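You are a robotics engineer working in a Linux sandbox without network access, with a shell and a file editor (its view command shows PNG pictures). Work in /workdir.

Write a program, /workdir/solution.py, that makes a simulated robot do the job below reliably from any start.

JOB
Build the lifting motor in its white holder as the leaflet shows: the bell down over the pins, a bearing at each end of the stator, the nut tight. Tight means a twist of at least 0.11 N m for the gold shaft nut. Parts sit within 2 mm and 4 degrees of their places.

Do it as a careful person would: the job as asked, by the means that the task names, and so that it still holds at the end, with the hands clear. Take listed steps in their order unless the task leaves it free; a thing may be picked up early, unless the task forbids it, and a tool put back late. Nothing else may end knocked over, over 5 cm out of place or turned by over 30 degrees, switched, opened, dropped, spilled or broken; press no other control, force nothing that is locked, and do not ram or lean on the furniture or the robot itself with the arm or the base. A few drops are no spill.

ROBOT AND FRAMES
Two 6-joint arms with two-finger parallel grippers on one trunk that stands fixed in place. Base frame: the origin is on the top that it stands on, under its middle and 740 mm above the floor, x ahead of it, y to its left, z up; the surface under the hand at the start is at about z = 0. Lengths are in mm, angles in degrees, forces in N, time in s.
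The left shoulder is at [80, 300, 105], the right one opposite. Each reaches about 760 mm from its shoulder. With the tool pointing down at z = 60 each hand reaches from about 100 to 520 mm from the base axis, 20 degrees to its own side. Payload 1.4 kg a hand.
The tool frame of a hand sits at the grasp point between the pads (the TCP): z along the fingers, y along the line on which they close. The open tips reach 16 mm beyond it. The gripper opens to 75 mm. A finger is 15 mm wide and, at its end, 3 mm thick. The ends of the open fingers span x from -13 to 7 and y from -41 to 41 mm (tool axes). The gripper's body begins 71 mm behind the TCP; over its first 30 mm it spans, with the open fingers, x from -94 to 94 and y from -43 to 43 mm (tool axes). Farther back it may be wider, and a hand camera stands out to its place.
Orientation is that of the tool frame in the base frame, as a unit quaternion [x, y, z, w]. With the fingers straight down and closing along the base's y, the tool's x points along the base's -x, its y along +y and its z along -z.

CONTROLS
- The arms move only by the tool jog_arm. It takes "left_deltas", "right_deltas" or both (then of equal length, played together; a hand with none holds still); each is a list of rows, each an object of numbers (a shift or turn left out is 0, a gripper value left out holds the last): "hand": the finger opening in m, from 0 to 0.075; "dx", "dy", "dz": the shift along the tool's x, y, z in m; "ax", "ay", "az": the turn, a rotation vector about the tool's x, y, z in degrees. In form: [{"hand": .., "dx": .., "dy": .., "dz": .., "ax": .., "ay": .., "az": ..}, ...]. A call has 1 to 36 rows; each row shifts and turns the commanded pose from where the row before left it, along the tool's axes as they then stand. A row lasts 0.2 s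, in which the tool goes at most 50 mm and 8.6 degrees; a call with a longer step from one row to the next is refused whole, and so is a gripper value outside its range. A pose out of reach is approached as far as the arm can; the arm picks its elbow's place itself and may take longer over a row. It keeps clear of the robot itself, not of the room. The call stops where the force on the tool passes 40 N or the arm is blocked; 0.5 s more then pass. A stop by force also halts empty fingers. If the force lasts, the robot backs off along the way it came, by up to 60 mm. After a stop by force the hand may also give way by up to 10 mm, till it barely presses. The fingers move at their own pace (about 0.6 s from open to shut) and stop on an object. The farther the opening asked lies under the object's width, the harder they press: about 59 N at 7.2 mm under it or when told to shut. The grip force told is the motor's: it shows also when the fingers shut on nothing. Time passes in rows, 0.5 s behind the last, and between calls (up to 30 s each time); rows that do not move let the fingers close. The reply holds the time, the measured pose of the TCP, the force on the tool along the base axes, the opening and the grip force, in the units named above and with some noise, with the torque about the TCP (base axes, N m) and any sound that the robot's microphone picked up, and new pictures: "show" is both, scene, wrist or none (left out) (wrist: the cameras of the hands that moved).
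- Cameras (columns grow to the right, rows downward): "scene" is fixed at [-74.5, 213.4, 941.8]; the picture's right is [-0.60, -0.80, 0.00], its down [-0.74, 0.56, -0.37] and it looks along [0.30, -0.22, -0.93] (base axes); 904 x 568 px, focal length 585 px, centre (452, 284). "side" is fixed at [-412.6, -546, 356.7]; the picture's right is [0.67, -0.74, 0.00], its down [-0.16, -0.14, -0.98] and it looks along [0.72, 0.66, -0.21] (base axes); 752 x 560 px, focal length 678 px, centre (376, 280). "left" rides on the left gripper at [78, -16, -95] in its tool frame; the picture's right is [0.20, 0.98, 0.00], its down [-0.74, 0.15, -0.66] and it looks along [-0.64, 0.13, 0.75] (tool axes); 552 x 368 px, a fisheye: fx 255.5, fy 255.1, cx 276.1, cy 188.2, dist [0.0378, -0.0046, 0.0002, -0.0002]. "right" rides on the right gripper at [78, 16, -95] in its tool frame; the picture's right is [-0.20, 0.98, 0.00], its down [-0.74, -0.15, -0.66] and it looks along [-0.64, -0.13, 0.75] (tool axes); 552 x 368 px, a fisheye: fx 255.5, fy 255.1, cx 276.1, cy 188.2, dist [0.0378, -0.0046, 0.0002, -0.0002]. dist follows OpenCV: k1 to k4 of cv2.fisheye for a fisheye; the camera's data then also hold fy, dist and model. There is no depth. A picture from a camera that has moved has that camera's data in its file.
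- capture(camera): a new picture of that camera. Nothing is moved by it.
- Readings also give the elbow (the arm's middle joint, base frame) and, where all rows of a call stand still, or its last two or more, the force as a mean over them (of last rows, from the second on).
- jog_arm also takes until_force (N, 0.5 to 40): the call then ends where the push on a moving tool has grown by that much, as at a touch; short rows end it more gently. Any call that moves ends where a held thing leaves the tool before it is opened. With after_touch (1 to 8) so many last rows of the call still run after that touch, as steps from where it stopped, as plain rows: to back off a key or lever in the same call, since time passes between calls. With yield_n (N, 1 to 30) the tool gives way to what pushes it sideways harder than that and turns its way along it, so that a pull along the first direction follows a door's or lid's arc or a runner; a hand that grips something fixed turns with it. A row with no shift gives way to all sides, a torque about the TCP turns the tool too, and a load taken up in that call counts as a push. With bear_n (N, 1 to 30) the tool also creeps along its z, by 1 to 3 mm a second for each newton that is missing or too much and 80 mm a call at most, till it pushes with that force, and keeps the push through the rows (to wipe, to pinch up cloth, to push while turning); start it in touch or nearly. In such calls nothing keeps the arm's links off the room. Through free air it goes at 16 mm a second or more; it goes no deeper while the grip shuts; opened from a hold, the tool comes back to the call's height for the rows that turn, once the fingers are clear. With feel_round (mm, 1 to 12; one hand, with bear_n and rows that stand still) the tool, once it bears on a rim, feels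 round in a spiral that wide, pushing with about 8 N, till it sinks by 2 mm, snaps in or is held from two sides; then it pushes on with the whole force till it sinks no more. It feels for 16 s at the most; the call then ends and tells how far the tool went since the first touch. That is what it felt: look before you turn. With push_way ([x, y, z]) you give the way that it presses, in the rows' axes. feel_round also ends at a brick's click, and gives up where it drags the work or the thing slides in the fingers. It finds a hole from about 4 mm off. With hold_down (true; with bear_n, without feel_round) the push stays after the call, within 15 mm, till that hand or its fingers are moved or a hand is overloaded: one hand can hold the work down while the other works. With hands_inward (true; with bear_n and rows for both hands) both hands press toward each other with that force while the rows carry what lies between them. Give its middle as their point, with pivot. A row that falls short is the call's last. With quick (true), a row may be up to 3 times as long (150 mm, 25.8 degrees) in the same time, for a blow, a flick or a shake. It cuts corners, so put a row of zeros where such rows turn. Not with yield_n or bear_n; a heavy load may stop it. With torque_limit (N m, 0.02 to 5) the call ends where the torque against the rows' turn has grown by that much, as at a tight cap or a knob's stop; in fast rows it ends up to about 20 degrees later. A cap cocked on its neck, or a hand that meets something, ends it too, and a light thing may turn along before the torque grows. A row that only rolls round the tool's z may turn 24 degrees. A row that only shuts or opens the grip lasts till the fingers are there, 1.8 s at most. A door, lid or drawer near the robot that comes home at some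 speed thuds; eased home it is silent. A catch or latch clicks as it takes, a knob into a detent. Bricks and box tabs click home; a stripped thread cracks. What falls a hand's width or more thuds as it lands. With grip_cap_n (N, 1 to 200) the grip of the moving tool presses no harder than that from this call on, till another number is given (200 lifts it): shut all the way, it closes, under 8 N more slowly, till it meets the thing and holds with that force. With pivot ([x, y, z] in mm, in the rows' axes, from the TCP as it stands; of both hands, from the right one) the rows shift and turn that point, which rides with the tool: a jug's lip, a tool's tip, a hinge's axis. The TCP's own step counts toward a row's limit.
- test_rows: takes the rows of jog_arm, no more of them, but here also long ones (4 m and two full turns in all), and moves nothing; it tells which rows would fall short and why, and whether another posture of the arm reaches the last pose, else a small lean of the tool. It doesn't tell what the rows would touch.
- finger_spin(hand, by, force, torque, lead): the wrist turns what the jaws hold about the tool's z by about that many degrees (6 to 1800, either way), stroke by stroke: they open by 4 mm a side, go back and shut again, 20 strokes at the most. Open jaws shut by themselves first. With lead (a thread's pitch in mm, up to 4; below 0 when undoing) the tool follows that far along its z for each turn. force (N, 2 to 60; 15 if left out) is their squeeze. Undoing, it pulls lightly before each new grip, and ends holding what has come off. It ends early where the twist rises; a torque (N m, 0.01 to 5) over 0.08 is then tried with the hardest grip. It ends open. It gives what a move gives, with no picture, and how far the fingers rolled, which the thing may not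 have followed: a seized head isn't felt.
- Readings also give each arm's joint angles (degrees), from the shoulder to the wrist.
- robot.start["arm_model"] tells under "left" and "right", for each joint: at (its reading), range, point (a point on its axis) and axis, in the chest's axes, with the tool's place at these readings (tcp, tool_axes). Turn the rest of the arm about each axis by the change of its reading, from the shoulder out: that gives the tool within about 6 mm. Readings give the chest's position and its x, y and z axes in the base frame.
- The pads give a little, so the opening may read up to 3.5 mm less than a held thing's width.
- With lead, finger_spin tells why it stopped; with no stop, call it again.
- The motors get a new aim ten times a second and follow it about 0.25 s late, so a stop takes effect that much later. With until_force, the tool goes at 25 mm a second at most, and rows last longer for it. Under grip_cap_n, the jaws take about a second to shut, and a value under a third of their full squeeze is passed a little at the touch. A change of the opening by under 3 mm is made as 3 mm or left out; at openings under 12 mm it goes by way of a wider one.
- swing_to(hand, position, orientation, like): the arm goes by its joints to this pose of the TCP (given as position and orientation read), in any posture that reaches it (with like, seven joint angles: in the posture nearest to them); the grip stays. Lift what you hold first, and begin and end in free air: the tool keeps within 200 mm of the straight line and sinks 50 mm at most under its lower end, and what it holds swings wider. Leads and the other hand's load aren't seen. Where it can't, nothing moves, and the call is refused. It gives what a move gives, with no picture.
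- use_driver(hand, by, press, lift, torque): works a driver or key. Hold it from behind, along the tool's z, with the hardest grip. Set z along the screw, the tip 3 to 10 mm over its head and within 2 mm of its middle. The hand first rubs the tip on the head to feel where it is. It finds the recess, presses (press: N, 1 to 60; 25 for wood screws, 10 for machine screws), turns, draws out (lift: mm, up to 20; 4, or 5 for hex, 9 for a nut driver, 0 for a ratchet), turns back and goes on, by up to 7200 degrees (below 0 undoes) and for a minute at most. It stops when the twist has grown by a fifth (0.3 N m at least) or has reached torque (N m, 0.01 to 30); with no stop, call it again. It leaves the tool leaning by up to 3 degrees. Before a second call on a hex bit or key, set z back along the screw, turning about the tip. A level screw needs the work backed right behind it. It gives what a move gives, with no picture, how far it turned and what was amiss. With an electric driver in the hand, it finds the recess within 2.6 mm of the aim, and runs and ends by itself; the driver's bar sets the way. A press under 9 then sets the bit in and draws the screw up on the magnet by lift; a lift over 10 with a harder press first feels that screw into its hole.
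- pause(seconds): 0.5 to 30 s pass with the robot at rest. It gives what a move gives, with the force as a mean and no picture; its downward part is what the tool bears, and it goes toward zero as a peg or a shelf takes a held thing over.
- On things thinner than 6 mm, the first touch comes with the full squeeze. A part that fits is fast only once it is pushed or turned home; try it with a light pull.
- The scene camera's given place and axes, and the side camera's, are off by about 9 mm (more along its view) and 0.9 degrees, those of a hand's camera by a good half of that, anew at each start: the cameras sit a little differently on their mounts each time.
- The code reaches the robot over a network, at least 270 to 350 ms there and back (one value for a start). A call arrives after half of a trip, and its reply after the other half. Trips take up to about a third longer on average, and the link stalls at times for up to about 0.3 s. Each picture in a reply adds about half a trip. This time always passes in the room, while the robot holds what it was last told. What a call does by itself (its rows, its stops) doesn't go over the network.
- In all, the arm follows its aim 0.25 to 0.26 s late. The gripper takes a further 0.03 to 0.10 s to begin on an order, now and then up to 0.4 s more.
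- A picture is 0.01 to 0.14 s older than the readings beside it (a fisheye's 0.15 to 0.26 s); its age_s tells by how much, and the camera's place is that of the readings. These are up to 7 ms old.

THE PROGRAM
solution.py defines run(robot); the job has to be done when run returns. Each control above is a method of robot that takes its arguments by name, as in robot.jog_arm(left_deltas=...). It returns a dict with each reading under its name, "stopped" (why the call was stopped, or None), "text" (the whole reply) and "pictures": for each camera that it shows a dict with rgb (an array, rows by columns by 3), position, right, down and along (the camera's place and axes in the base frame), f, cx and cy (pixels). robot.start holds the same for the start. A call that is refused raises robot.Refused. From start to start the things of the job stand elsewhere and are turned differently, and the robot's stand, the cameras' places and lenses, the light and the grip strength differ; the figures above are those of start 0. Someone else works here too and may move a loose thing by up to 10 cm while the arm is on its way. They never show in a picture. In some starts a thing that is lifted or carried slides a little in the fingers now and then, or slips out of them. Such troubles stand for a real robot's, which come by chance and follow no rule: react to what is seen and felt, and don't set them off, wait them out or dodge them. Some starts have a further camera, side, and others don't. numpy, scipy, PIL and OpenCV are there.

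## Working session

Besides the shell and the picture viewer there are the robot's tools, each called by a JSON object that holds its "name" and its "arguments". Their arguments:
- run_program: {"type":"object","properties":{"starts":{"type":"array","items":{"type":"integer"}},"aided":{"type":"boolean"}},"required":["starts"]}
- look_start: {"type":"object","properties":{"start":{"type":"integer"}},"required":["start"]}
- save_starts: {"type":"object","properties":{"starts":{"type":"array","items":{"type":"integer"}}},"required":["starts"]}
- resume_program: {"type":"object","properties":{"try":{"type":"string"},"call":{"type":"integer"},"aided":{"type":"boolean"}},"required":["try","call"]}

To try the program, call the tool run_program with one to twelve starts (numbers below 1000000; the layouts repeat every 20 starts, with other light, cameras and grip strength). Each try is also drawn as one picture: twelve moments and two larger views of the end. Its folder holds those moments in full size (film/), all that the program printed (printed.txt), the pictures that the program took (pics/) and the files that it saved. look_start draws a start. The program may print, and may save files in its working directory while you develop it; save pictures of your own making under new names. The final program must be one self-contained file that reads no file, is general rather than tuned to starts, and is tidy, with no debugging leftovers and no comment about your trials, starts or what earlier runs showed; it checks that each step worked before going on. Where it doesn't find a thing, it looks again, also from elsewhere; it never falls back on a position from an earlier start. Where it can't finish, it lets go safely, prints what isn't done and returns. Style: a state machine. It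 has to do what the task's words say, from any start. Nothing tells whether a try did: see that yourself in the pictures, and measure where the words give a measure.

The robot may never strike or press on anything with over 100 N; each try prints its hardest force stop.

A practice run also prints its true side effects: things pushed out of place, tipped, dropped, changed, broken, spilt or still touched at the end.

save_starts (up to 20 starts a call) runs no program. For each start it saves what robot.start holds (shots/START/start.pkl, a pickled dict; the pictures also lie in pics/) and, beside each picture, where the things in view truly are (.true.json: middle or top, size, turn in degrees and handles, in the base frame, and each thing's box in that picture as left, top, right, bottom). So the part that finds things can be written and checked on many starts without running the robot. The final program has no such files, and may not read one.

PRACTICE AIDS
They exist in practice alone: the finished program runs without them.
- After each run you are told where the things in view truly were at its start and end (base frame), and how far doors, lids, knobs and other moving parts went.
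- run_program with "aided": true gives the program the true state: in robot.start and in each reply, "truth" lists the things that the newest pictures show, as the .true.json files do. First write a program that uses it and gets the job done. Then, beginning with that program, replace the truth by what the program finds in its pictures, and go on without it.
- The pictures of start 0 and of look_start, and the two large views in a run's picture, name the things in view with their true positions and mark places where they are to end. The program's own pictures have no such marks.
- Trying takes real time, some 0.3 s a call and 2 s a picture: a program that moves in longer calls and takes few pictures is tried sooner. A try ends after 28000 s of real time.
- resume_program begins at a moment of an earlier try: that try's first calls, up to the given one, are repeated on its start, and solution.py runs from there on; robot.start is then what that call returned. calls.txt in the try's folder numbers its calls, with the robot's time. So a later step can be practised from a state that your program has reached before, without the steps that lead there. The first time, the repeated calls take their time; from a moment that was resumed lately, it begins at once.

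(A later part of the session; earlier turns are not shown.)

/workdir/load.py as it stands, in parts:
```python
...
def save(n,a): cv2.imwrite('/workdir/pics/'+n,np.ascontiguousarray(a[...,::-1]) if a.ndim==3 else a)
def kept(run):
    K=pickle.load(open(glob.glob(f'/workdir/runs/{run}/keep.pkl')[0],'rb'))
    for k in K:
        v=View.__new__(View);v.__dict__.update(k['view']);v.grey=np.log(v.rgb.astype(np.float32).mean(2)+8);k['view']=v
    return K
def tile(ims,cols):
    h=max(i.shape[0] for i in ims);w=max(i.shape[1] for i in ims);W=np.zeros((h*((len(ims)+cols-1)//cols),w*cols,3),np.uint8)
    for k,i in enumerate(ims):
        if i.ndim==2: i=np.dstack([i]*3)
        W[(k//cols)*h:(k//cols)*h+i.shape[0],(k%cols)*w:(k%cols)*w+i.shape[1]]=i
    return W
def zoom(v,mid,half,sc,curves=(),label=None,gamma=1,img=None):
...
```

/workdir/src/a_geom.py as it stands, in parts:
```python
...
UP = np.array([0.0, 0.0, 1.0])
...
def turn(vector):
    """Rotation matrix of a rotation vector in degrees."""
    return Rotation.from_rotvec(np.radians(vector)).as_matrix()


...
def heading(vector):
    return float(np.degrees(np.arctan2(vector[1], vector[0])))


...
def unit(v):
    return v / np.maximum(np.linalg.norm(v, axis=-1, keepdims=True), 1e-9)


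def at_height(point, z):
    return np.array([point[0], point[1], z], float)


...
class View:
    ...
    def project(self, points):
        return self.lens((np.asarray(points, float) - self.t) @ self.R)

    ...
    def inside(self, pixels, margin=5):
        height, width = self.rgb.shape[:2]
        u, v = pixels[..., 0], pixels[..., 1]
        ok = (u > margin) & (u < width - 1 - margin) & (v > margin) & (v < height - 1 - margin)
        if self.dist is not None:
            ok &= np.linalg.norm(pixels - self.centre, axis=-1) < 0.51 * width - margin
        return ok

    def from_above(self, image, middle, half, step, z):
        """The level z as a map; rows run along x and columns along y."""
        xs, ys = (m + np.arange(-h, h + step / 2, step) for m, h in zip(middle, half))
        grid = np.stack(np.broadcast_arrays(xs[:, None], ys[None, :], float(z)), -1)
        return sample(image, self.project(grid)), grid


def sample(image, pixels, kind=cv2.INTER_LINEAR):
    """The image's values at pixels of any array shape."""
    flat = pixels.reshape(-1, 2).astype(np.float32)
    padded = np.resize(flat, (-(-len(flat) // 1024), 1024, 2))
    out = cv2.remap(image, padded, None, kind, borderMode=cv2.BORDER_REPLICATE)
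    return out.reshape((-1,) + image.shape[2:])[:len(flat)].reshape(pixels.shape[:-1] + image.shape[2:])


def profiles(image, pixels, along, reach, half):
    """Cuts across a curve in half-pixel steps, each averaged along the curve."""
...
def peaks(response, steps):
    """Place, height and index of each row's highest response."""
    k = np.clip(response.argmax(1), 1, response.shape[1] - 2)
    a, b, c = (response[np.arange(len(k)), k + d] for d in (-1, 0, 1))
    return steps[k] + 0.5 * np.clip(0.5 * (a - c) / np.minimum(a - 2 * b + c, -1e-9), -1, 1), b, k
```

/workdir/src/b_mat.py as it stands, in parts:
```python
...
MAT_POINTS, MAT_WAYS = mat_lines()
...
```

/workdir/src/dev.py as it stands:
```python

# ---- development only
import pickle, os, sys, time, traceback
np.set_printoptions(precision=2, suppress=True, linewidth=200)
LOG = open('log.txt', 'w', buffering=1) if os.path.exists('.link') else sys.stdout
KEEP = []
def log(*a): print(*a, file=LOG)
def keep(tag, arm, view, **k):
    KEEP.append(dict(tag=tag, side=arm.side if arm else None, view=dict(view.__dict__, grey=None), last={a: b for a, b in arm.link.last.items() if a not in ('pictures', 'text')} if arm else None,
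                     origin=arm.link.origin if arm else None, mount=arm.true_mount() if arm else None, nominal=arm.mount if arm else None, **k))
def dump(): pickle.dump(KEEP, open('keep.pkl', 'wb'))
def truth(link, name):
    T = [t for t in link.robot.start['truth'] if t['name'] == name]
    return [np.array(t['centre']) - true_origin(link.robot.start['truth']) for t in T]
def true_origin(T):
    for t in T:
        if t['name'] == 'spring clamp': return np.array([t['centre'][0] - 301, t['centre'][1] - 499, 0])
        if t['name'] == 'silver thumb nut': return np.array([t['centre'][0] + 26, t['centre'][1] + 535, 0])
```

View /workdir/pics/a.png

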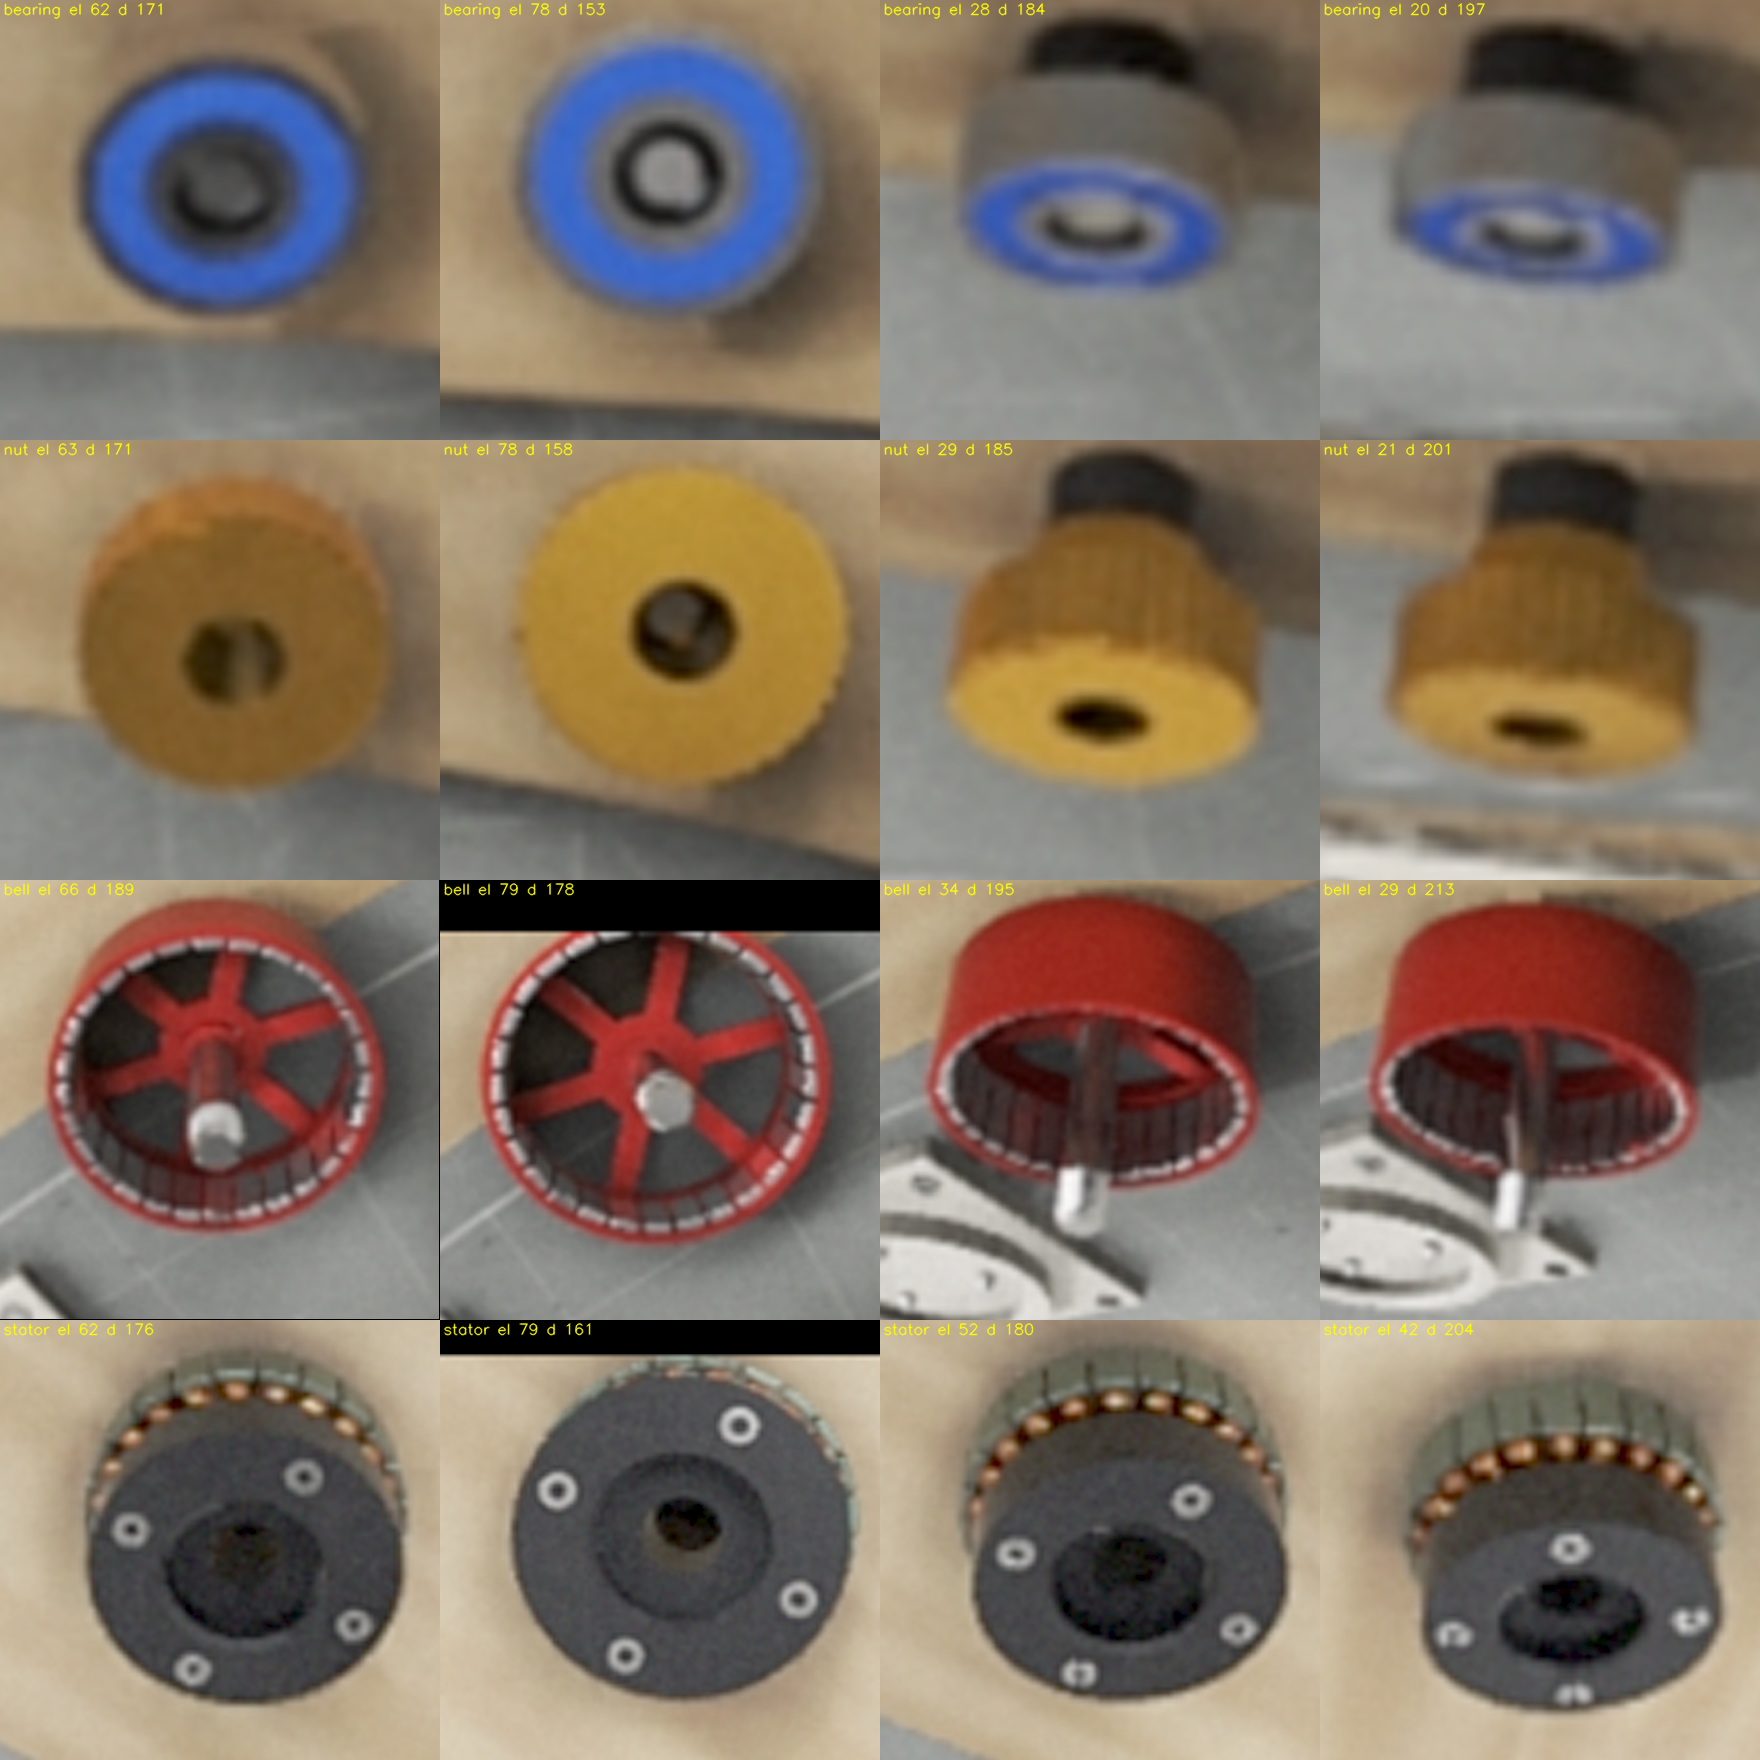

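```bash
cd /workdir; cat > dims.py <<'E'
from load import *
def wb(v):
    px=v.project(MAT_POINTS+[7,7,0]);px=px[v.inside(px)];c=sample(v.rgb.astype(np.float32),px);g=c.mean(1)
    c=c[(g>60)&(g<200)];s=c/c.mean(1,keepdims=True);s=s[(s[:,0]-s[:,2])<np.percentile(s[:,0]-s[:,2],60)]
    return (v.rgb/np.median(s,0)).astype(np.float32)
CH=dict(blue=[-.5,-.5,1],red=[1,-.5,-.5],gold=[.7,.7,-1.8],lum=[.33,.33,.33],gb=[0,.5,.5])
def fit(ks,c0,circs):
    x=np.r_[c0,[q for c in circs for q in c[1:3]]].astype(float)
    V=[k['view'] for k in ks];W=[wb(v) for v in V]
    def pts(x,i,v,dr=0,da=0):
        n,_,_,ch,pol,(a0,a1)=circs[i];az=heading(v.t-at_height(c0,0));a=np.radians(az+np.linspace(a0,a1,30)+da);r=x[2+2*i]+dr
        return v.project(np.c_[x[0]+r*np.cos(a),x[1]+r*np.sin(a),0*a+x[3+2*i]])
    for reach in (3.5,3,2,2,1.5):
        M=[]
        for v,w in zip(V,W):
            for i,c in enumerate(circs):
                p=pts(x,i,v);al=unit(pts(x,i,v,0,1)-p);cut,st,n=profiles(w@np.float32(CH[c[3]]),p,al,reach+.5,1.)
                sg=np.sign(((pts(x,i,v,.1)-p)*n).sum(1));g=(cut[:,2:]-cut[:,:-2])*sg[:,None]
                off,h,k=peaks(g*c[4] if c[4] else np.abs(g),st[1:-1]);ok=(h>5)&v.inside(p)&(np.abs(off)<reach-.3)
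                M.append((v,i,ok,p+n*off[:,None],n))
        f=lambda x:np.concatenate([((pts(x,i,v)-m)*n).sum(1)[ok] for v,i,ok,m,n in M])
        x=least_squares(f,x,loss='cauchy',f_scale=.3).x
    print('  centre',x[:2])
    for i,c in enumerate(circs):
        e=np.concatenate([((pts(x,j,v)-m)*n).sum(1)[ok] for v,j,ok,m,n in M if j==i]);print('    %-12s r %.2f z %.2f n %d med %.2f'%(c[0],x[2+2*i],x[3+2*i],len(e),np.median(np.abs(e))))
    return x,[zoom(v,v.project(at_height(x[:2],x[3])),(x[2]*1.5+3)*255/np.linalg.norm(v.t-at_height(x[:2],20)),220/((x[2]*1.5+3)*255/np.linalg.norm(v.t-at_height(x[:2],20))),[pts(x,i,v) for i in range(len(circs))],gamma=.7) for v in (V[0],V[2])]
A=(-174,174);F=(100,260);N=(-70,70)
if __name__=='__main__':
  ims=[]
  for run,C in (('004_start19',dict(bearing=(40,174),nut=(53,222),bell=(-58,106),stator=(-138,-174),holder=(0,0))),('004_start2',dict(bearing=(110,185),nut=(102,234),bell=(-101,112),stator=(9,-256),holder=(0,0)))):
    K=kept(run)
    for n,circs in dict(bearing=[('seal out',9.8,27,'blue',-1,A),('seal in',5.8,27,'blue',1,A),('bore',4.2,27,'lum',1,F)],
        nut=[('top far',13.5,36,'gold',-1,F),('hole',4.2,36,'lum',1,A),('knurl bot',13.5,27,'gold',-1,(45,85)),('knurl bot',13.5,27,'gold',-1,(-85,-45)),('top near',13.5,36,'lum',0,N)],
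        bell=[('rim far',29,24,'red',-1,F),('bottom',29,0,'red',-1,N),('mag out',27.3,24,'red',1,A),('mag in',25.5,24,'gb',1,A),('shaft',3.5,48,'lum',0,A)],
        stator=[('top far',23,31,'lum',1,F),('teeth bot',25,0,'lum',1,N),('recess',11.3,31,'lum',1,A),('cap bot',23,18,'red',1,N),('teeth top',25,14,'red',-1,N)],
        holder=[('ring out',36,13,'lum',-1,A),('ring in',31,13,'lum',1,A)]).items():
        print(run,n);x,im=fit([k for k in K if k['tag']==n],np.array(C[n],float),circs)
        if '19' in run: ims+=im
  save('a.png',tile(ims,4))
E
python3 dims.py
```

```text
004_start19 bearing
  centre [ 36.22 174.96]
    seal out     r 9.51 z 26.85 n 270 med 0.17
    seal in      r 5.79 z 26.85 n 270 med 0.16
    bore         r 3.92 z 26.90 n 269 med 0.11
004_start19 nut
  centre [ 49.17 223.27]
    top far      r 13.11 z 35.64 n 270 med 0.12
    hole         r 4.14 z 36.04 n 270 med 0.15
    knurl bot    r 13.27 z 26.71 n 270 med 0.18
    knurl bot    r 13.31 z 26.93 n 269 med 0.18
    top near     r 13.68 z 35.85 n 204 med 0.32
004_start19 bell
  centre [-61.73 107.18]
    rim far      r 29.13 z 24.58 n 256 med 0.13
    bottom       r 28.67 z 0.86 n 224 med 0.16
    mag out      r 26.92 z 23.49 n 251 med 0.20
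    mag in       r 25.23 z 22.90 n 256 med 0.22
    shaft        r 3.25 z 48.20 n 221 med 0.36
004_start19 stator
  centre [-142.02 -172.17]
    top far      r 22.45 z 31.05 n 270 med 0.13
    teeth bot    r 24.63 z 3.60 n 237 med 0.24
    recess       r 11.13 z 30.07 n 218 med 0.27
    cap bot      r 21.31 z 16.37 n 235 med 0.32
    teeth top    r 23.28 z 14.88 n 244 med 0.18
004_start19 holder
  centre [0.32 1.4 ]
    ring out     r 36.04 z 15.04 n 246 med 0.13
    ring in      r 29.20 z 13.48 n 224 med 0.13
004_start2 bearing
  centre [106.64 186.29]
    seal out     r 9.52 z 26.79 n 270 med 0.14
    seal in      r 5.75 z 26.75 n 268 med 0.23
    bore         r 3.88 z 26.92 n 254 med 0.14
004_start2 nut
  centre [ 98.33 235.62]
    top far      r 13.08 z 35.52 n 267 med 0.16
    hole         r 4.06 z 36.02 n 270 med 0.11
    knurl bot    r 13.27 z 26.85 n 270 med 0.13
    knurl bot    r 13.25 z 26.99 n 270 med 0.19
    top near     r 13.62 z 36.08 n 172 med 0.34
004_start2 bell
  centre [-105.1   113.18]
    rim far      r 29.17 z 24.56 n 250 med 0.14
    bottom       r 28.61 z 0.82 n 239 med 0.15
    mag out      r 26.99 z 23.29 n 255 med 0.20
    mag in       r 25.08 z 22.78 n 262 med 0.20
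    shaft        r 3.25 z 48.13 n 202 med 0.37
004_start2 stator
  centre [   5.03 -254.74]
    top far      r 22.15 z 31.06 n 204 med 0.18
    teeth bot    r 22.42 z -1.51 n 80 med 0.39
    recess       r 10.96 z 30.12 n 142 med 0.44
    cap bot      r 21.56 z 17.74 n 143 med 0.45
    teeth top    r 23.25 z 14.72 n 187 med 0.21
004_start2 holder
  centre [0.34 1.42]
    ring out     r 36.07 z 15.03 n 248 med 0.18
    ring in      r 29.18 z 13.40 n 207 med 0.18
```

View /workdir/pics/a.png

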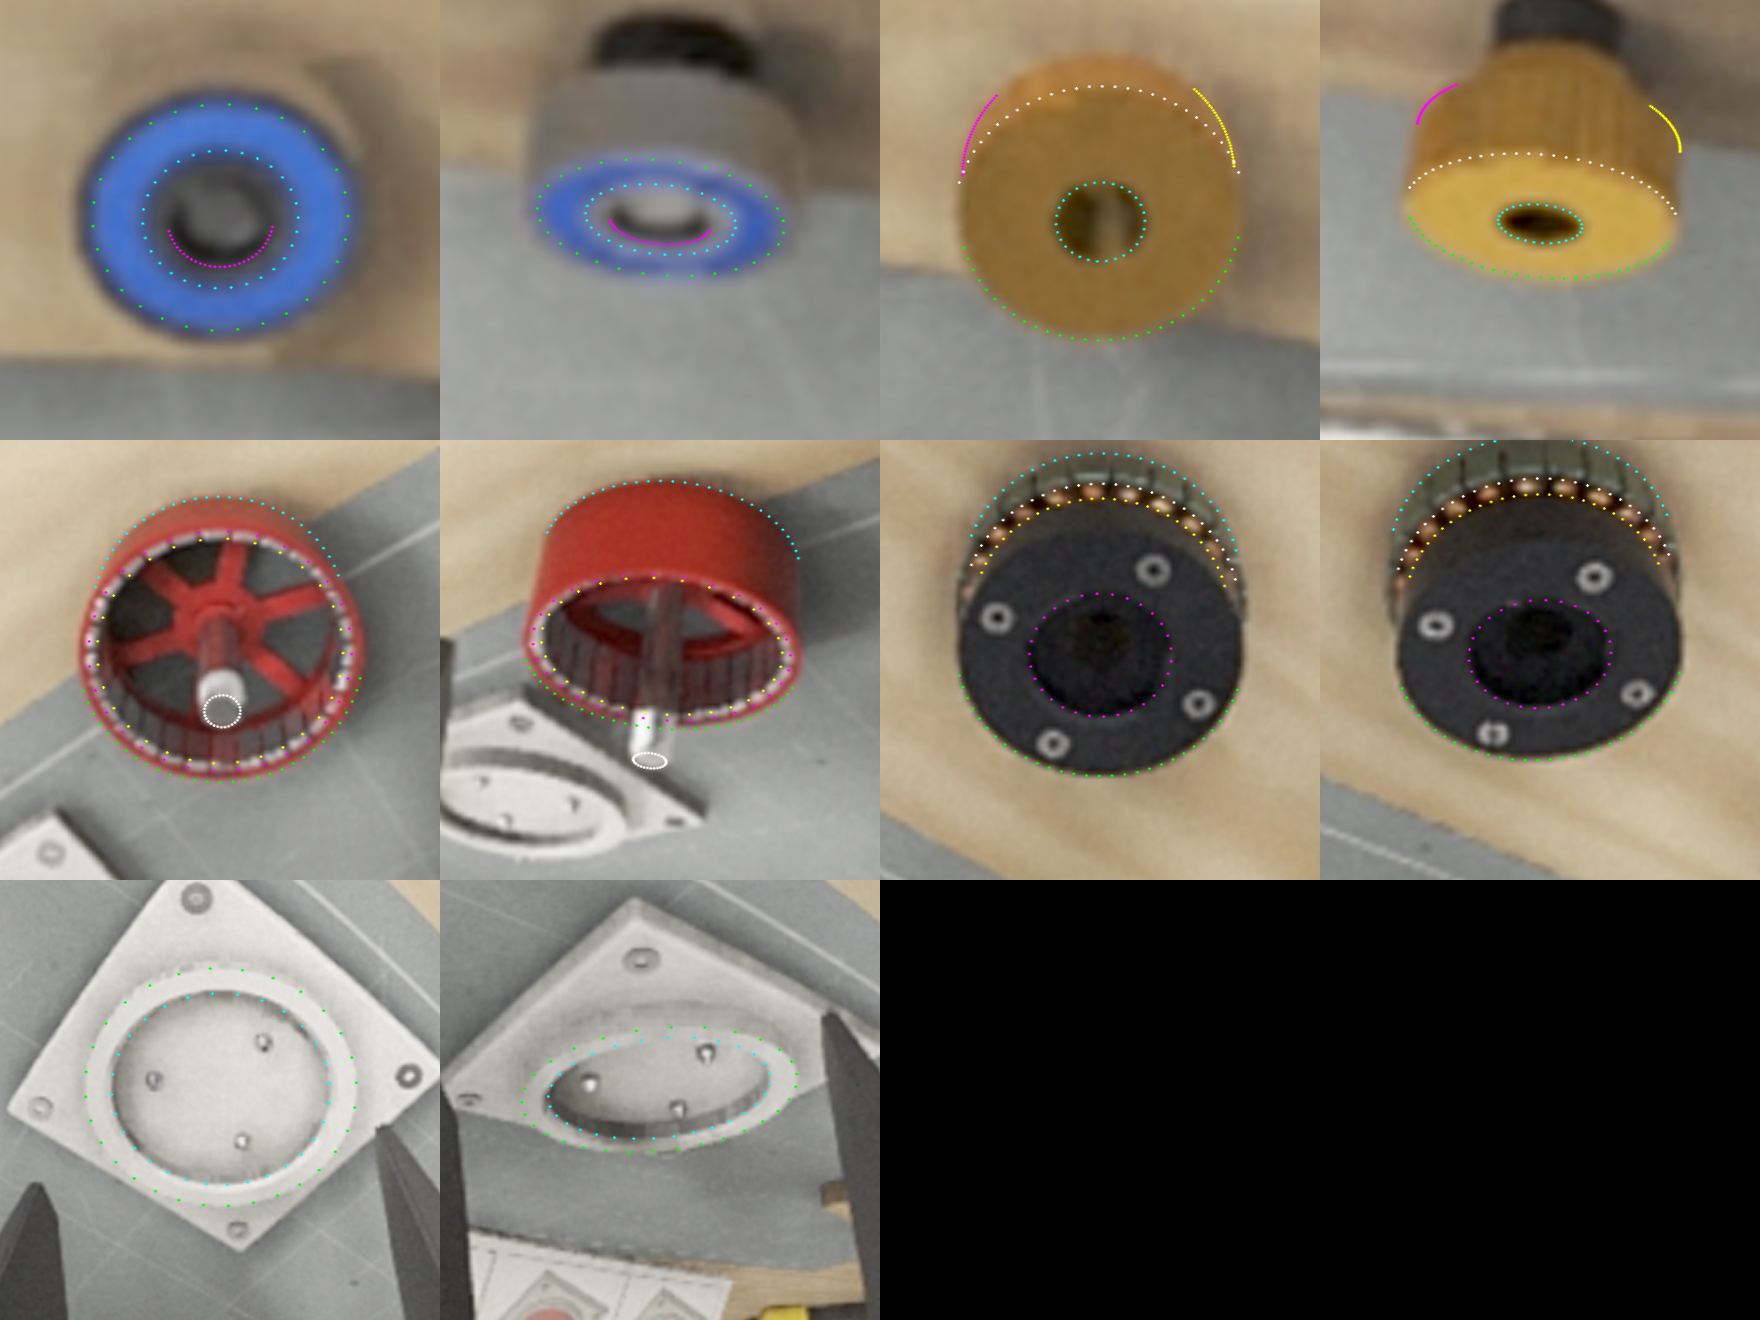

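```bash
cd /workdir; python3 - <<'E'
from load import *
K=kept('004_start19');ims=[]
def avg(tag,c,half,z,sel=None):
    A=[]
    for i,k in enumerate([k for k in K if k['tag']==tag]):
        if sel and i not in sel: continue
        a,_=k['view'].from_above(k['view'].rgb.astype(np.float32),c,(half,half),half/220,z);A.append(a)
    a=np.mean(A,0)[::-1,::-1];a=np.ascontiguousarray(np.clip((a-np.percentile(a,.2))/(np.percentile(a,99.9)-np.percentile(a,.2))*255,0,255).astype(np.uint8))
    cv2.putText(a,f'{tag} z={z} half={half}',(3,14),0,.5,(255,255,0));return a
for z in (8,10,12,15): ims.append(avg('holder',(.33,1.41),50,z,(0,1,3,5,8)))
for z in (2,4,6,8): ims.append(avg('bell',(-61.73,107.18),32,z,(0,1,3,5,8)))
for z in (24,31): ims.append(avg('stator',(-142.02,-172.17),27.5,z))
def side(tag,i,c,half,z0):
    v=[k for k in K if k['tag']==tag][i]['view'];d=unit(at_height(c,0)-at_height(v.t,0));s=np.array([d[1],-d[0],0]);g=np.linspace(-half,half,441)
    P=at_height(c,0)+s*g[None,:,None]+UP*(z0-g)[:,None,None];a=sample(v.rgb,v.project(P),cv2.INTER_CUBIC).copy()
    for z in range(0,60,5):
        r=int((z0+half-z)/half*220);cv2.line(a,(0,r),(440,r),(0,255,0),1);cv2.putText(a,str(z),(0,r),0,.4,(0,255,0))
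    return a
ims+=[side('bell',7,(-61.73,107.18),22,35),side('bell',4,(-61.73,107.18),22,35)]
save('a.png',tile(ims,4))
E
```

```text
(no output)
```

View /workdir/pics/a.png

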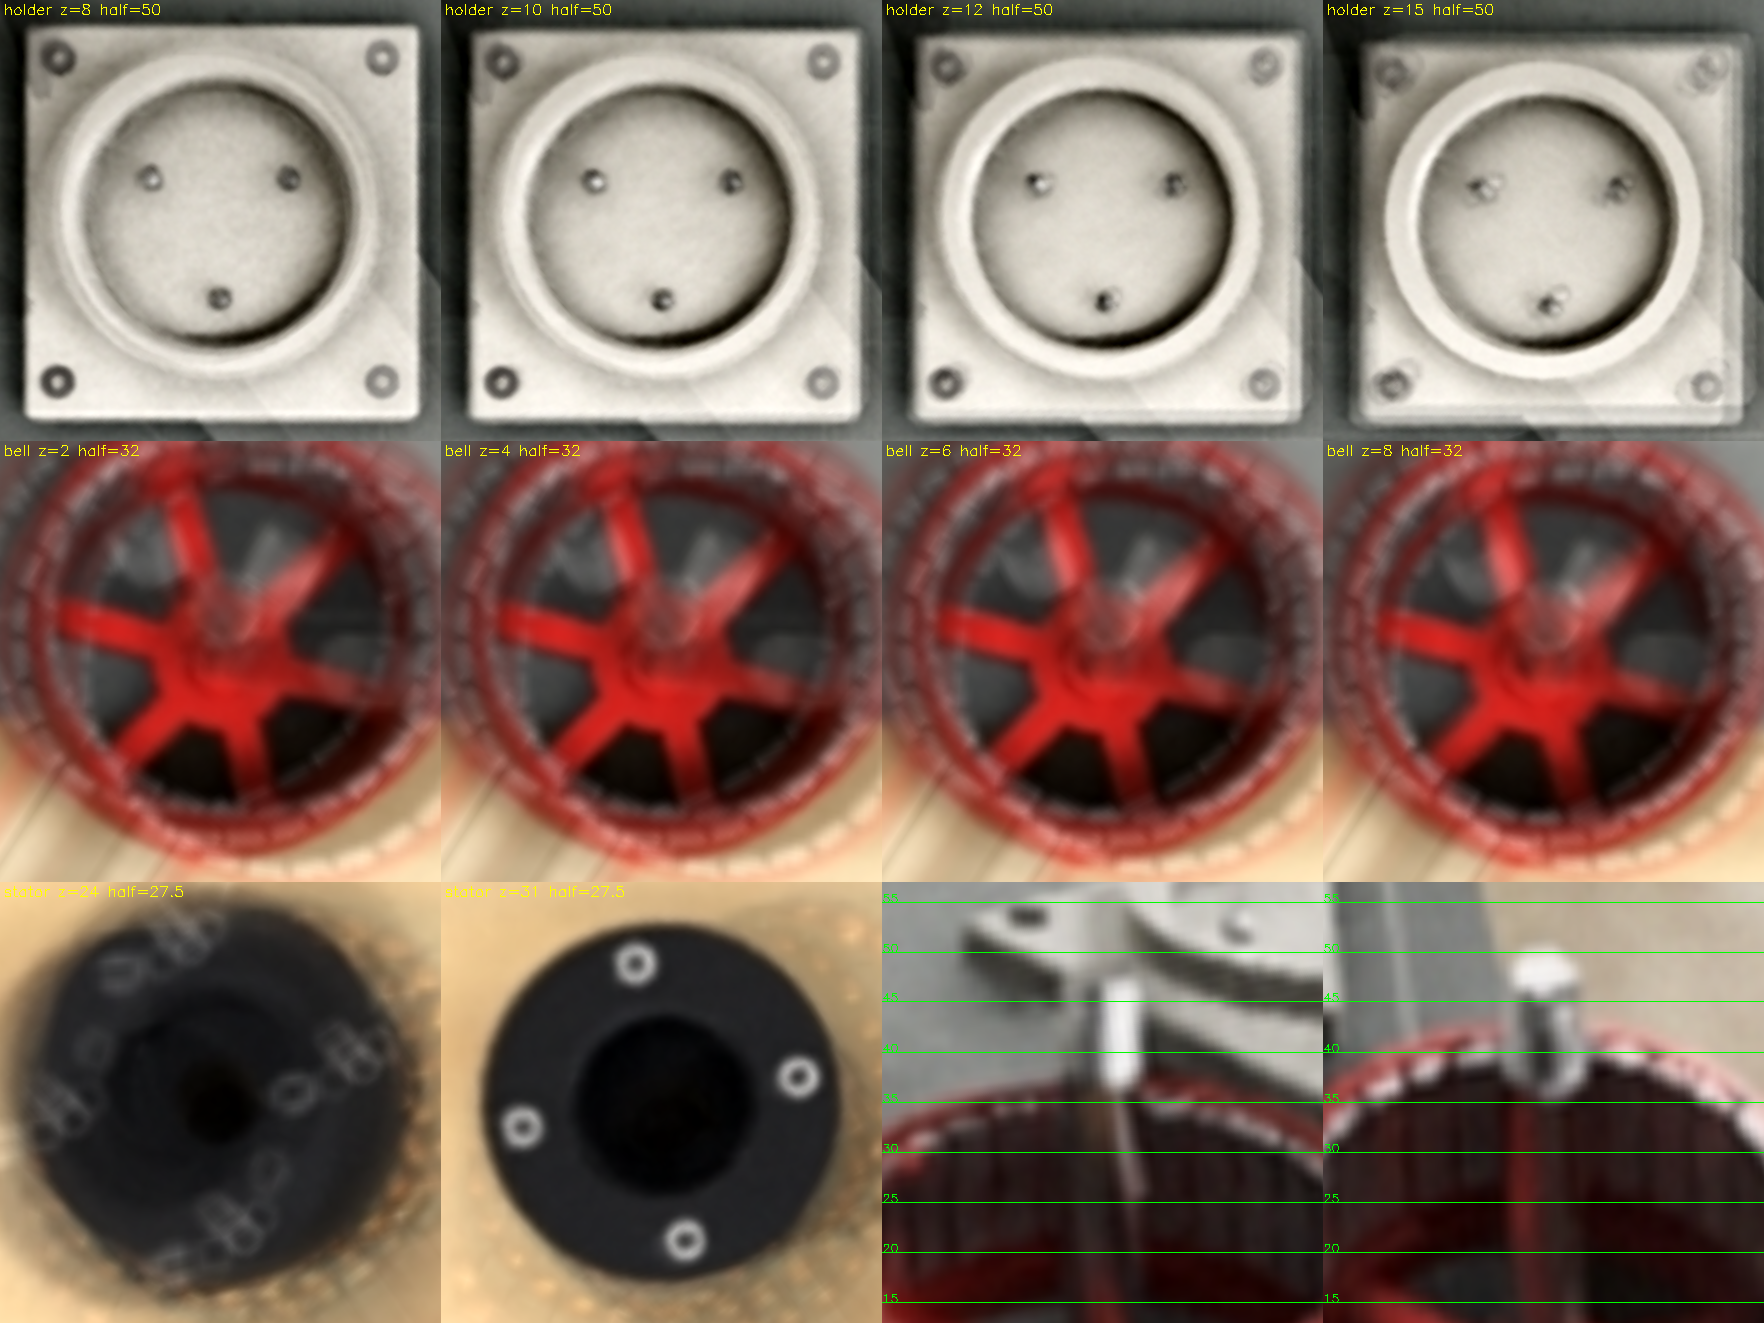

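```bash
cd /workdir; python3 - <<'E'
from load import *
ims=[]
def hull(w,s):
    return np.array([[x,s*(w/2+y),z] for x,y,z in [(6,0,15),(-6,0,15),(6,3,15),(-6,3,15),(6,0,0),(-20,0,0),(6,0,-15),(-35,0,-15)]])
for run,side in (('004_start19','left'),('004_start19','right'),('004_start2','left')):
    K=kept(run);ks=[k for k in K if k['tag']=='fing' and k['side']==side];Rm,pm=[k for k in K if k['side']==side][-2]['mount']
    for i,ss in ((0,(-1,1)),(3,(0,)),(5,(0,))):
        k=ks[i];v=k['view'];v.R,v.t=Rm,pm
        for s in ss:
            ims.append(zoom(v,v.project([0,s*k['w']/2,5]),36,6,[v.project(hull(k['w'],-1)),v.project(hull(k['w'],1))],label=f"{side} {k['w']}",gamma=.55))
save('a.png',tile(ims,4))
E
```

```text
(no output)
```

View /workdir/pics/a.png

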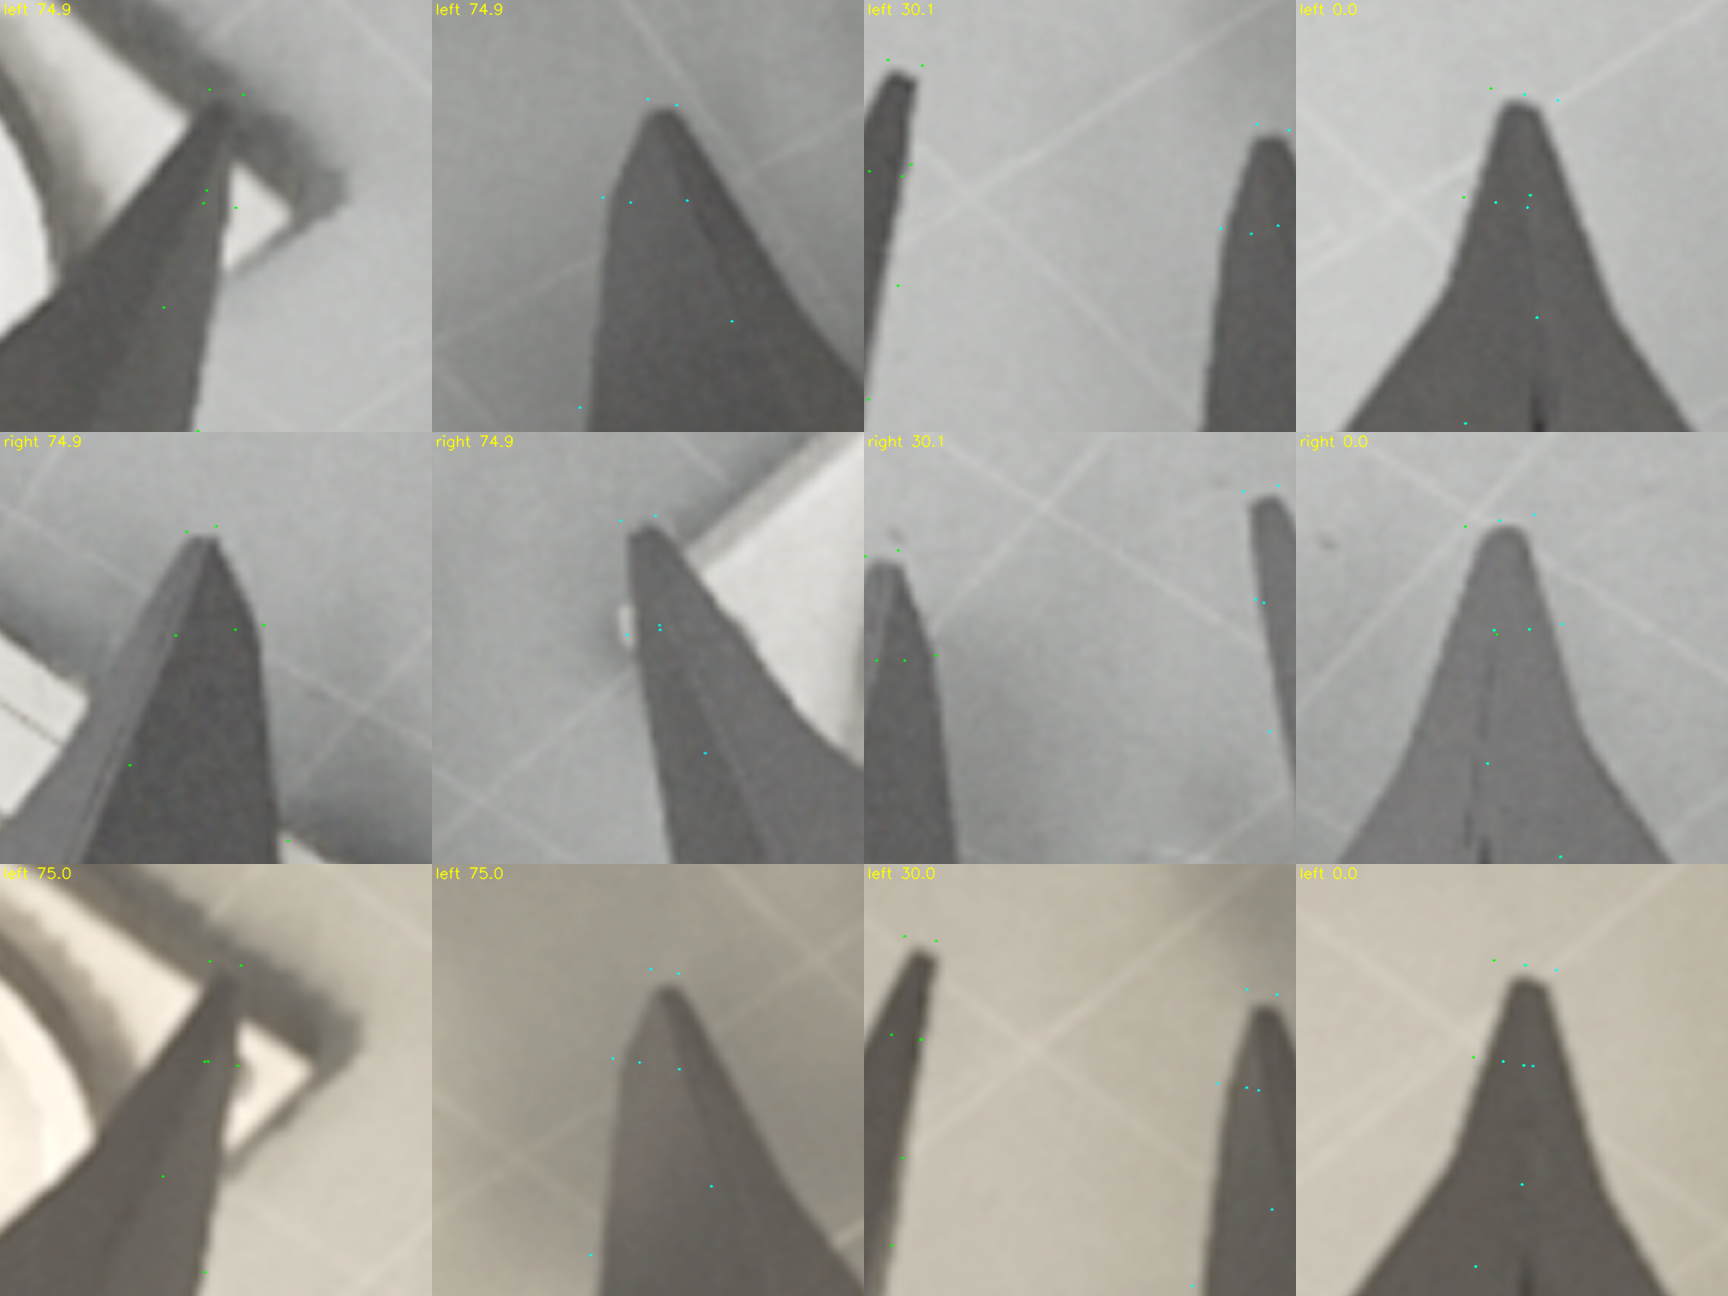

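```bash
cd /workdir; cat > fing.py <<'E'
from load import *
from dims import wb
def segs(g,w):
    x0,z0,t,x1,z1,x2,x3,t3=g
    P=[];W=[];I=[]
    for s in (-1,1):
        pts=np.array([[x2,0,0],[x1,0,z1],[x0,0,z0],[x0,t,z0],[x3,t3,2.]]);pts[:,1]=s*(w/2+pts[:,1])
        for i,(a,b,n) in enumerate(zip(pts[:-1],pts[1:],(8,8,3,8))):
            f=np.linspace(.15,.85,n) if i!=2 else np.array([.35,.5,.65])
            for q in f: P.append(a+(b-a)*q);W.append(unit(b-a)*s);I.append(i)
    return np.array(P),np.array(W),np.array(I)
arms=[]
for run in ('004_start19','004_start2'):
    K=kept(run)
    for side in ('left','right'):
        arms.append(([k for k in K if k['tag']=='fing' and k['side']==side][:3],[k for k in K if k['side']==side][-2]['mount']))
x=np.r_[5.5,14,1.5,-6,14,-20,6,5,np.zeros(6*4)]
def setv(v,m,d): v.R,v.t=m[0]@turn(d[:3]),m[1]+d[3:]
for reach in (4,4,3,2,2):
    M=[]
    for j,(ks,m) in enumerate(arms):
        for k in ks:
            v=k['view'];setv(v,m,x[8+6*j:14+6*j]);P,W,I=segs(x[:8],k['w']);p=v.project(P);al=unit(v.project(P+W*.1)-p)
            cut,st,n=profiles(v.rgb.mean(2).astype(np.float32),p,al,reach+.5,.5);g=-(cut[:,2:]-cut[:,:-2]);off,h,_=peaks(g,st[1:-1]);ok=(h>8)&(np.abs(off)<reach-.2)
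            M.append((j,k,ok,p+n*off[:,None],n))
    def f(x):
        out=[]
        for j,k,ok,s,n in M:
            setv(k['view'],arms[j][1],x[8+6*j:14+6*j]);out.append(((k['view'].project(segs(x[:8],k['w'])[0])-s)*n).sum(1)[ok]/.3)
        return np.concatenate(out+[(x[8:].reshape(4,6)/[.1,.1,.1,.6,.6,1.]).ravel(),(x[:8]-[5.5,14,1.5,-6,14,-20,6,5])/3])
    r=least_squares(f,x,loss='soft_l1');x=r.x;print(x[:8],np.median(np.abs(r.fun))*.3,np.mean([m[2].mean() for m in M]))
print(x[8:].reshape(4,6))
E
python3 fing.py
```

```text
[  5.68  13.88   3.04  -4.91  13.77 -17.51   5.94   4.86] 0.15020500396383754 0.9737654320987653
[  5.89  13.84   2.77  -4.65  13.81 -17.77   6.1    4.7 ] 0.1347855808767011 0.9845679012345679
[  5.89  13.83   2.77  -4.68  13.81 -17.76   6.12   4.68] 0.1343644589910206 0.9783950617283951
[  5.89  13.83   2.77  -4.66  13.81 -17.76   6.12   4.69] 0.1324987250654497 0.9799382716049383
[  5.89  13.83   2.77  -4.67  13.82 -17.75   6.12   4.68] 0.1357595478714284 0.9799382716049383
[[-0.02 -0.03  0.26  0.1   0.17  0.09]
 [-0.    0.04 -0.13 -0.02 -0.3  -0.07]
 [ 0.01  0.03 -0.09  0.27 -0.49  0.34]
 [ 0.    0.09 -0.54 -0.73 -0.78 -0.09]]
```

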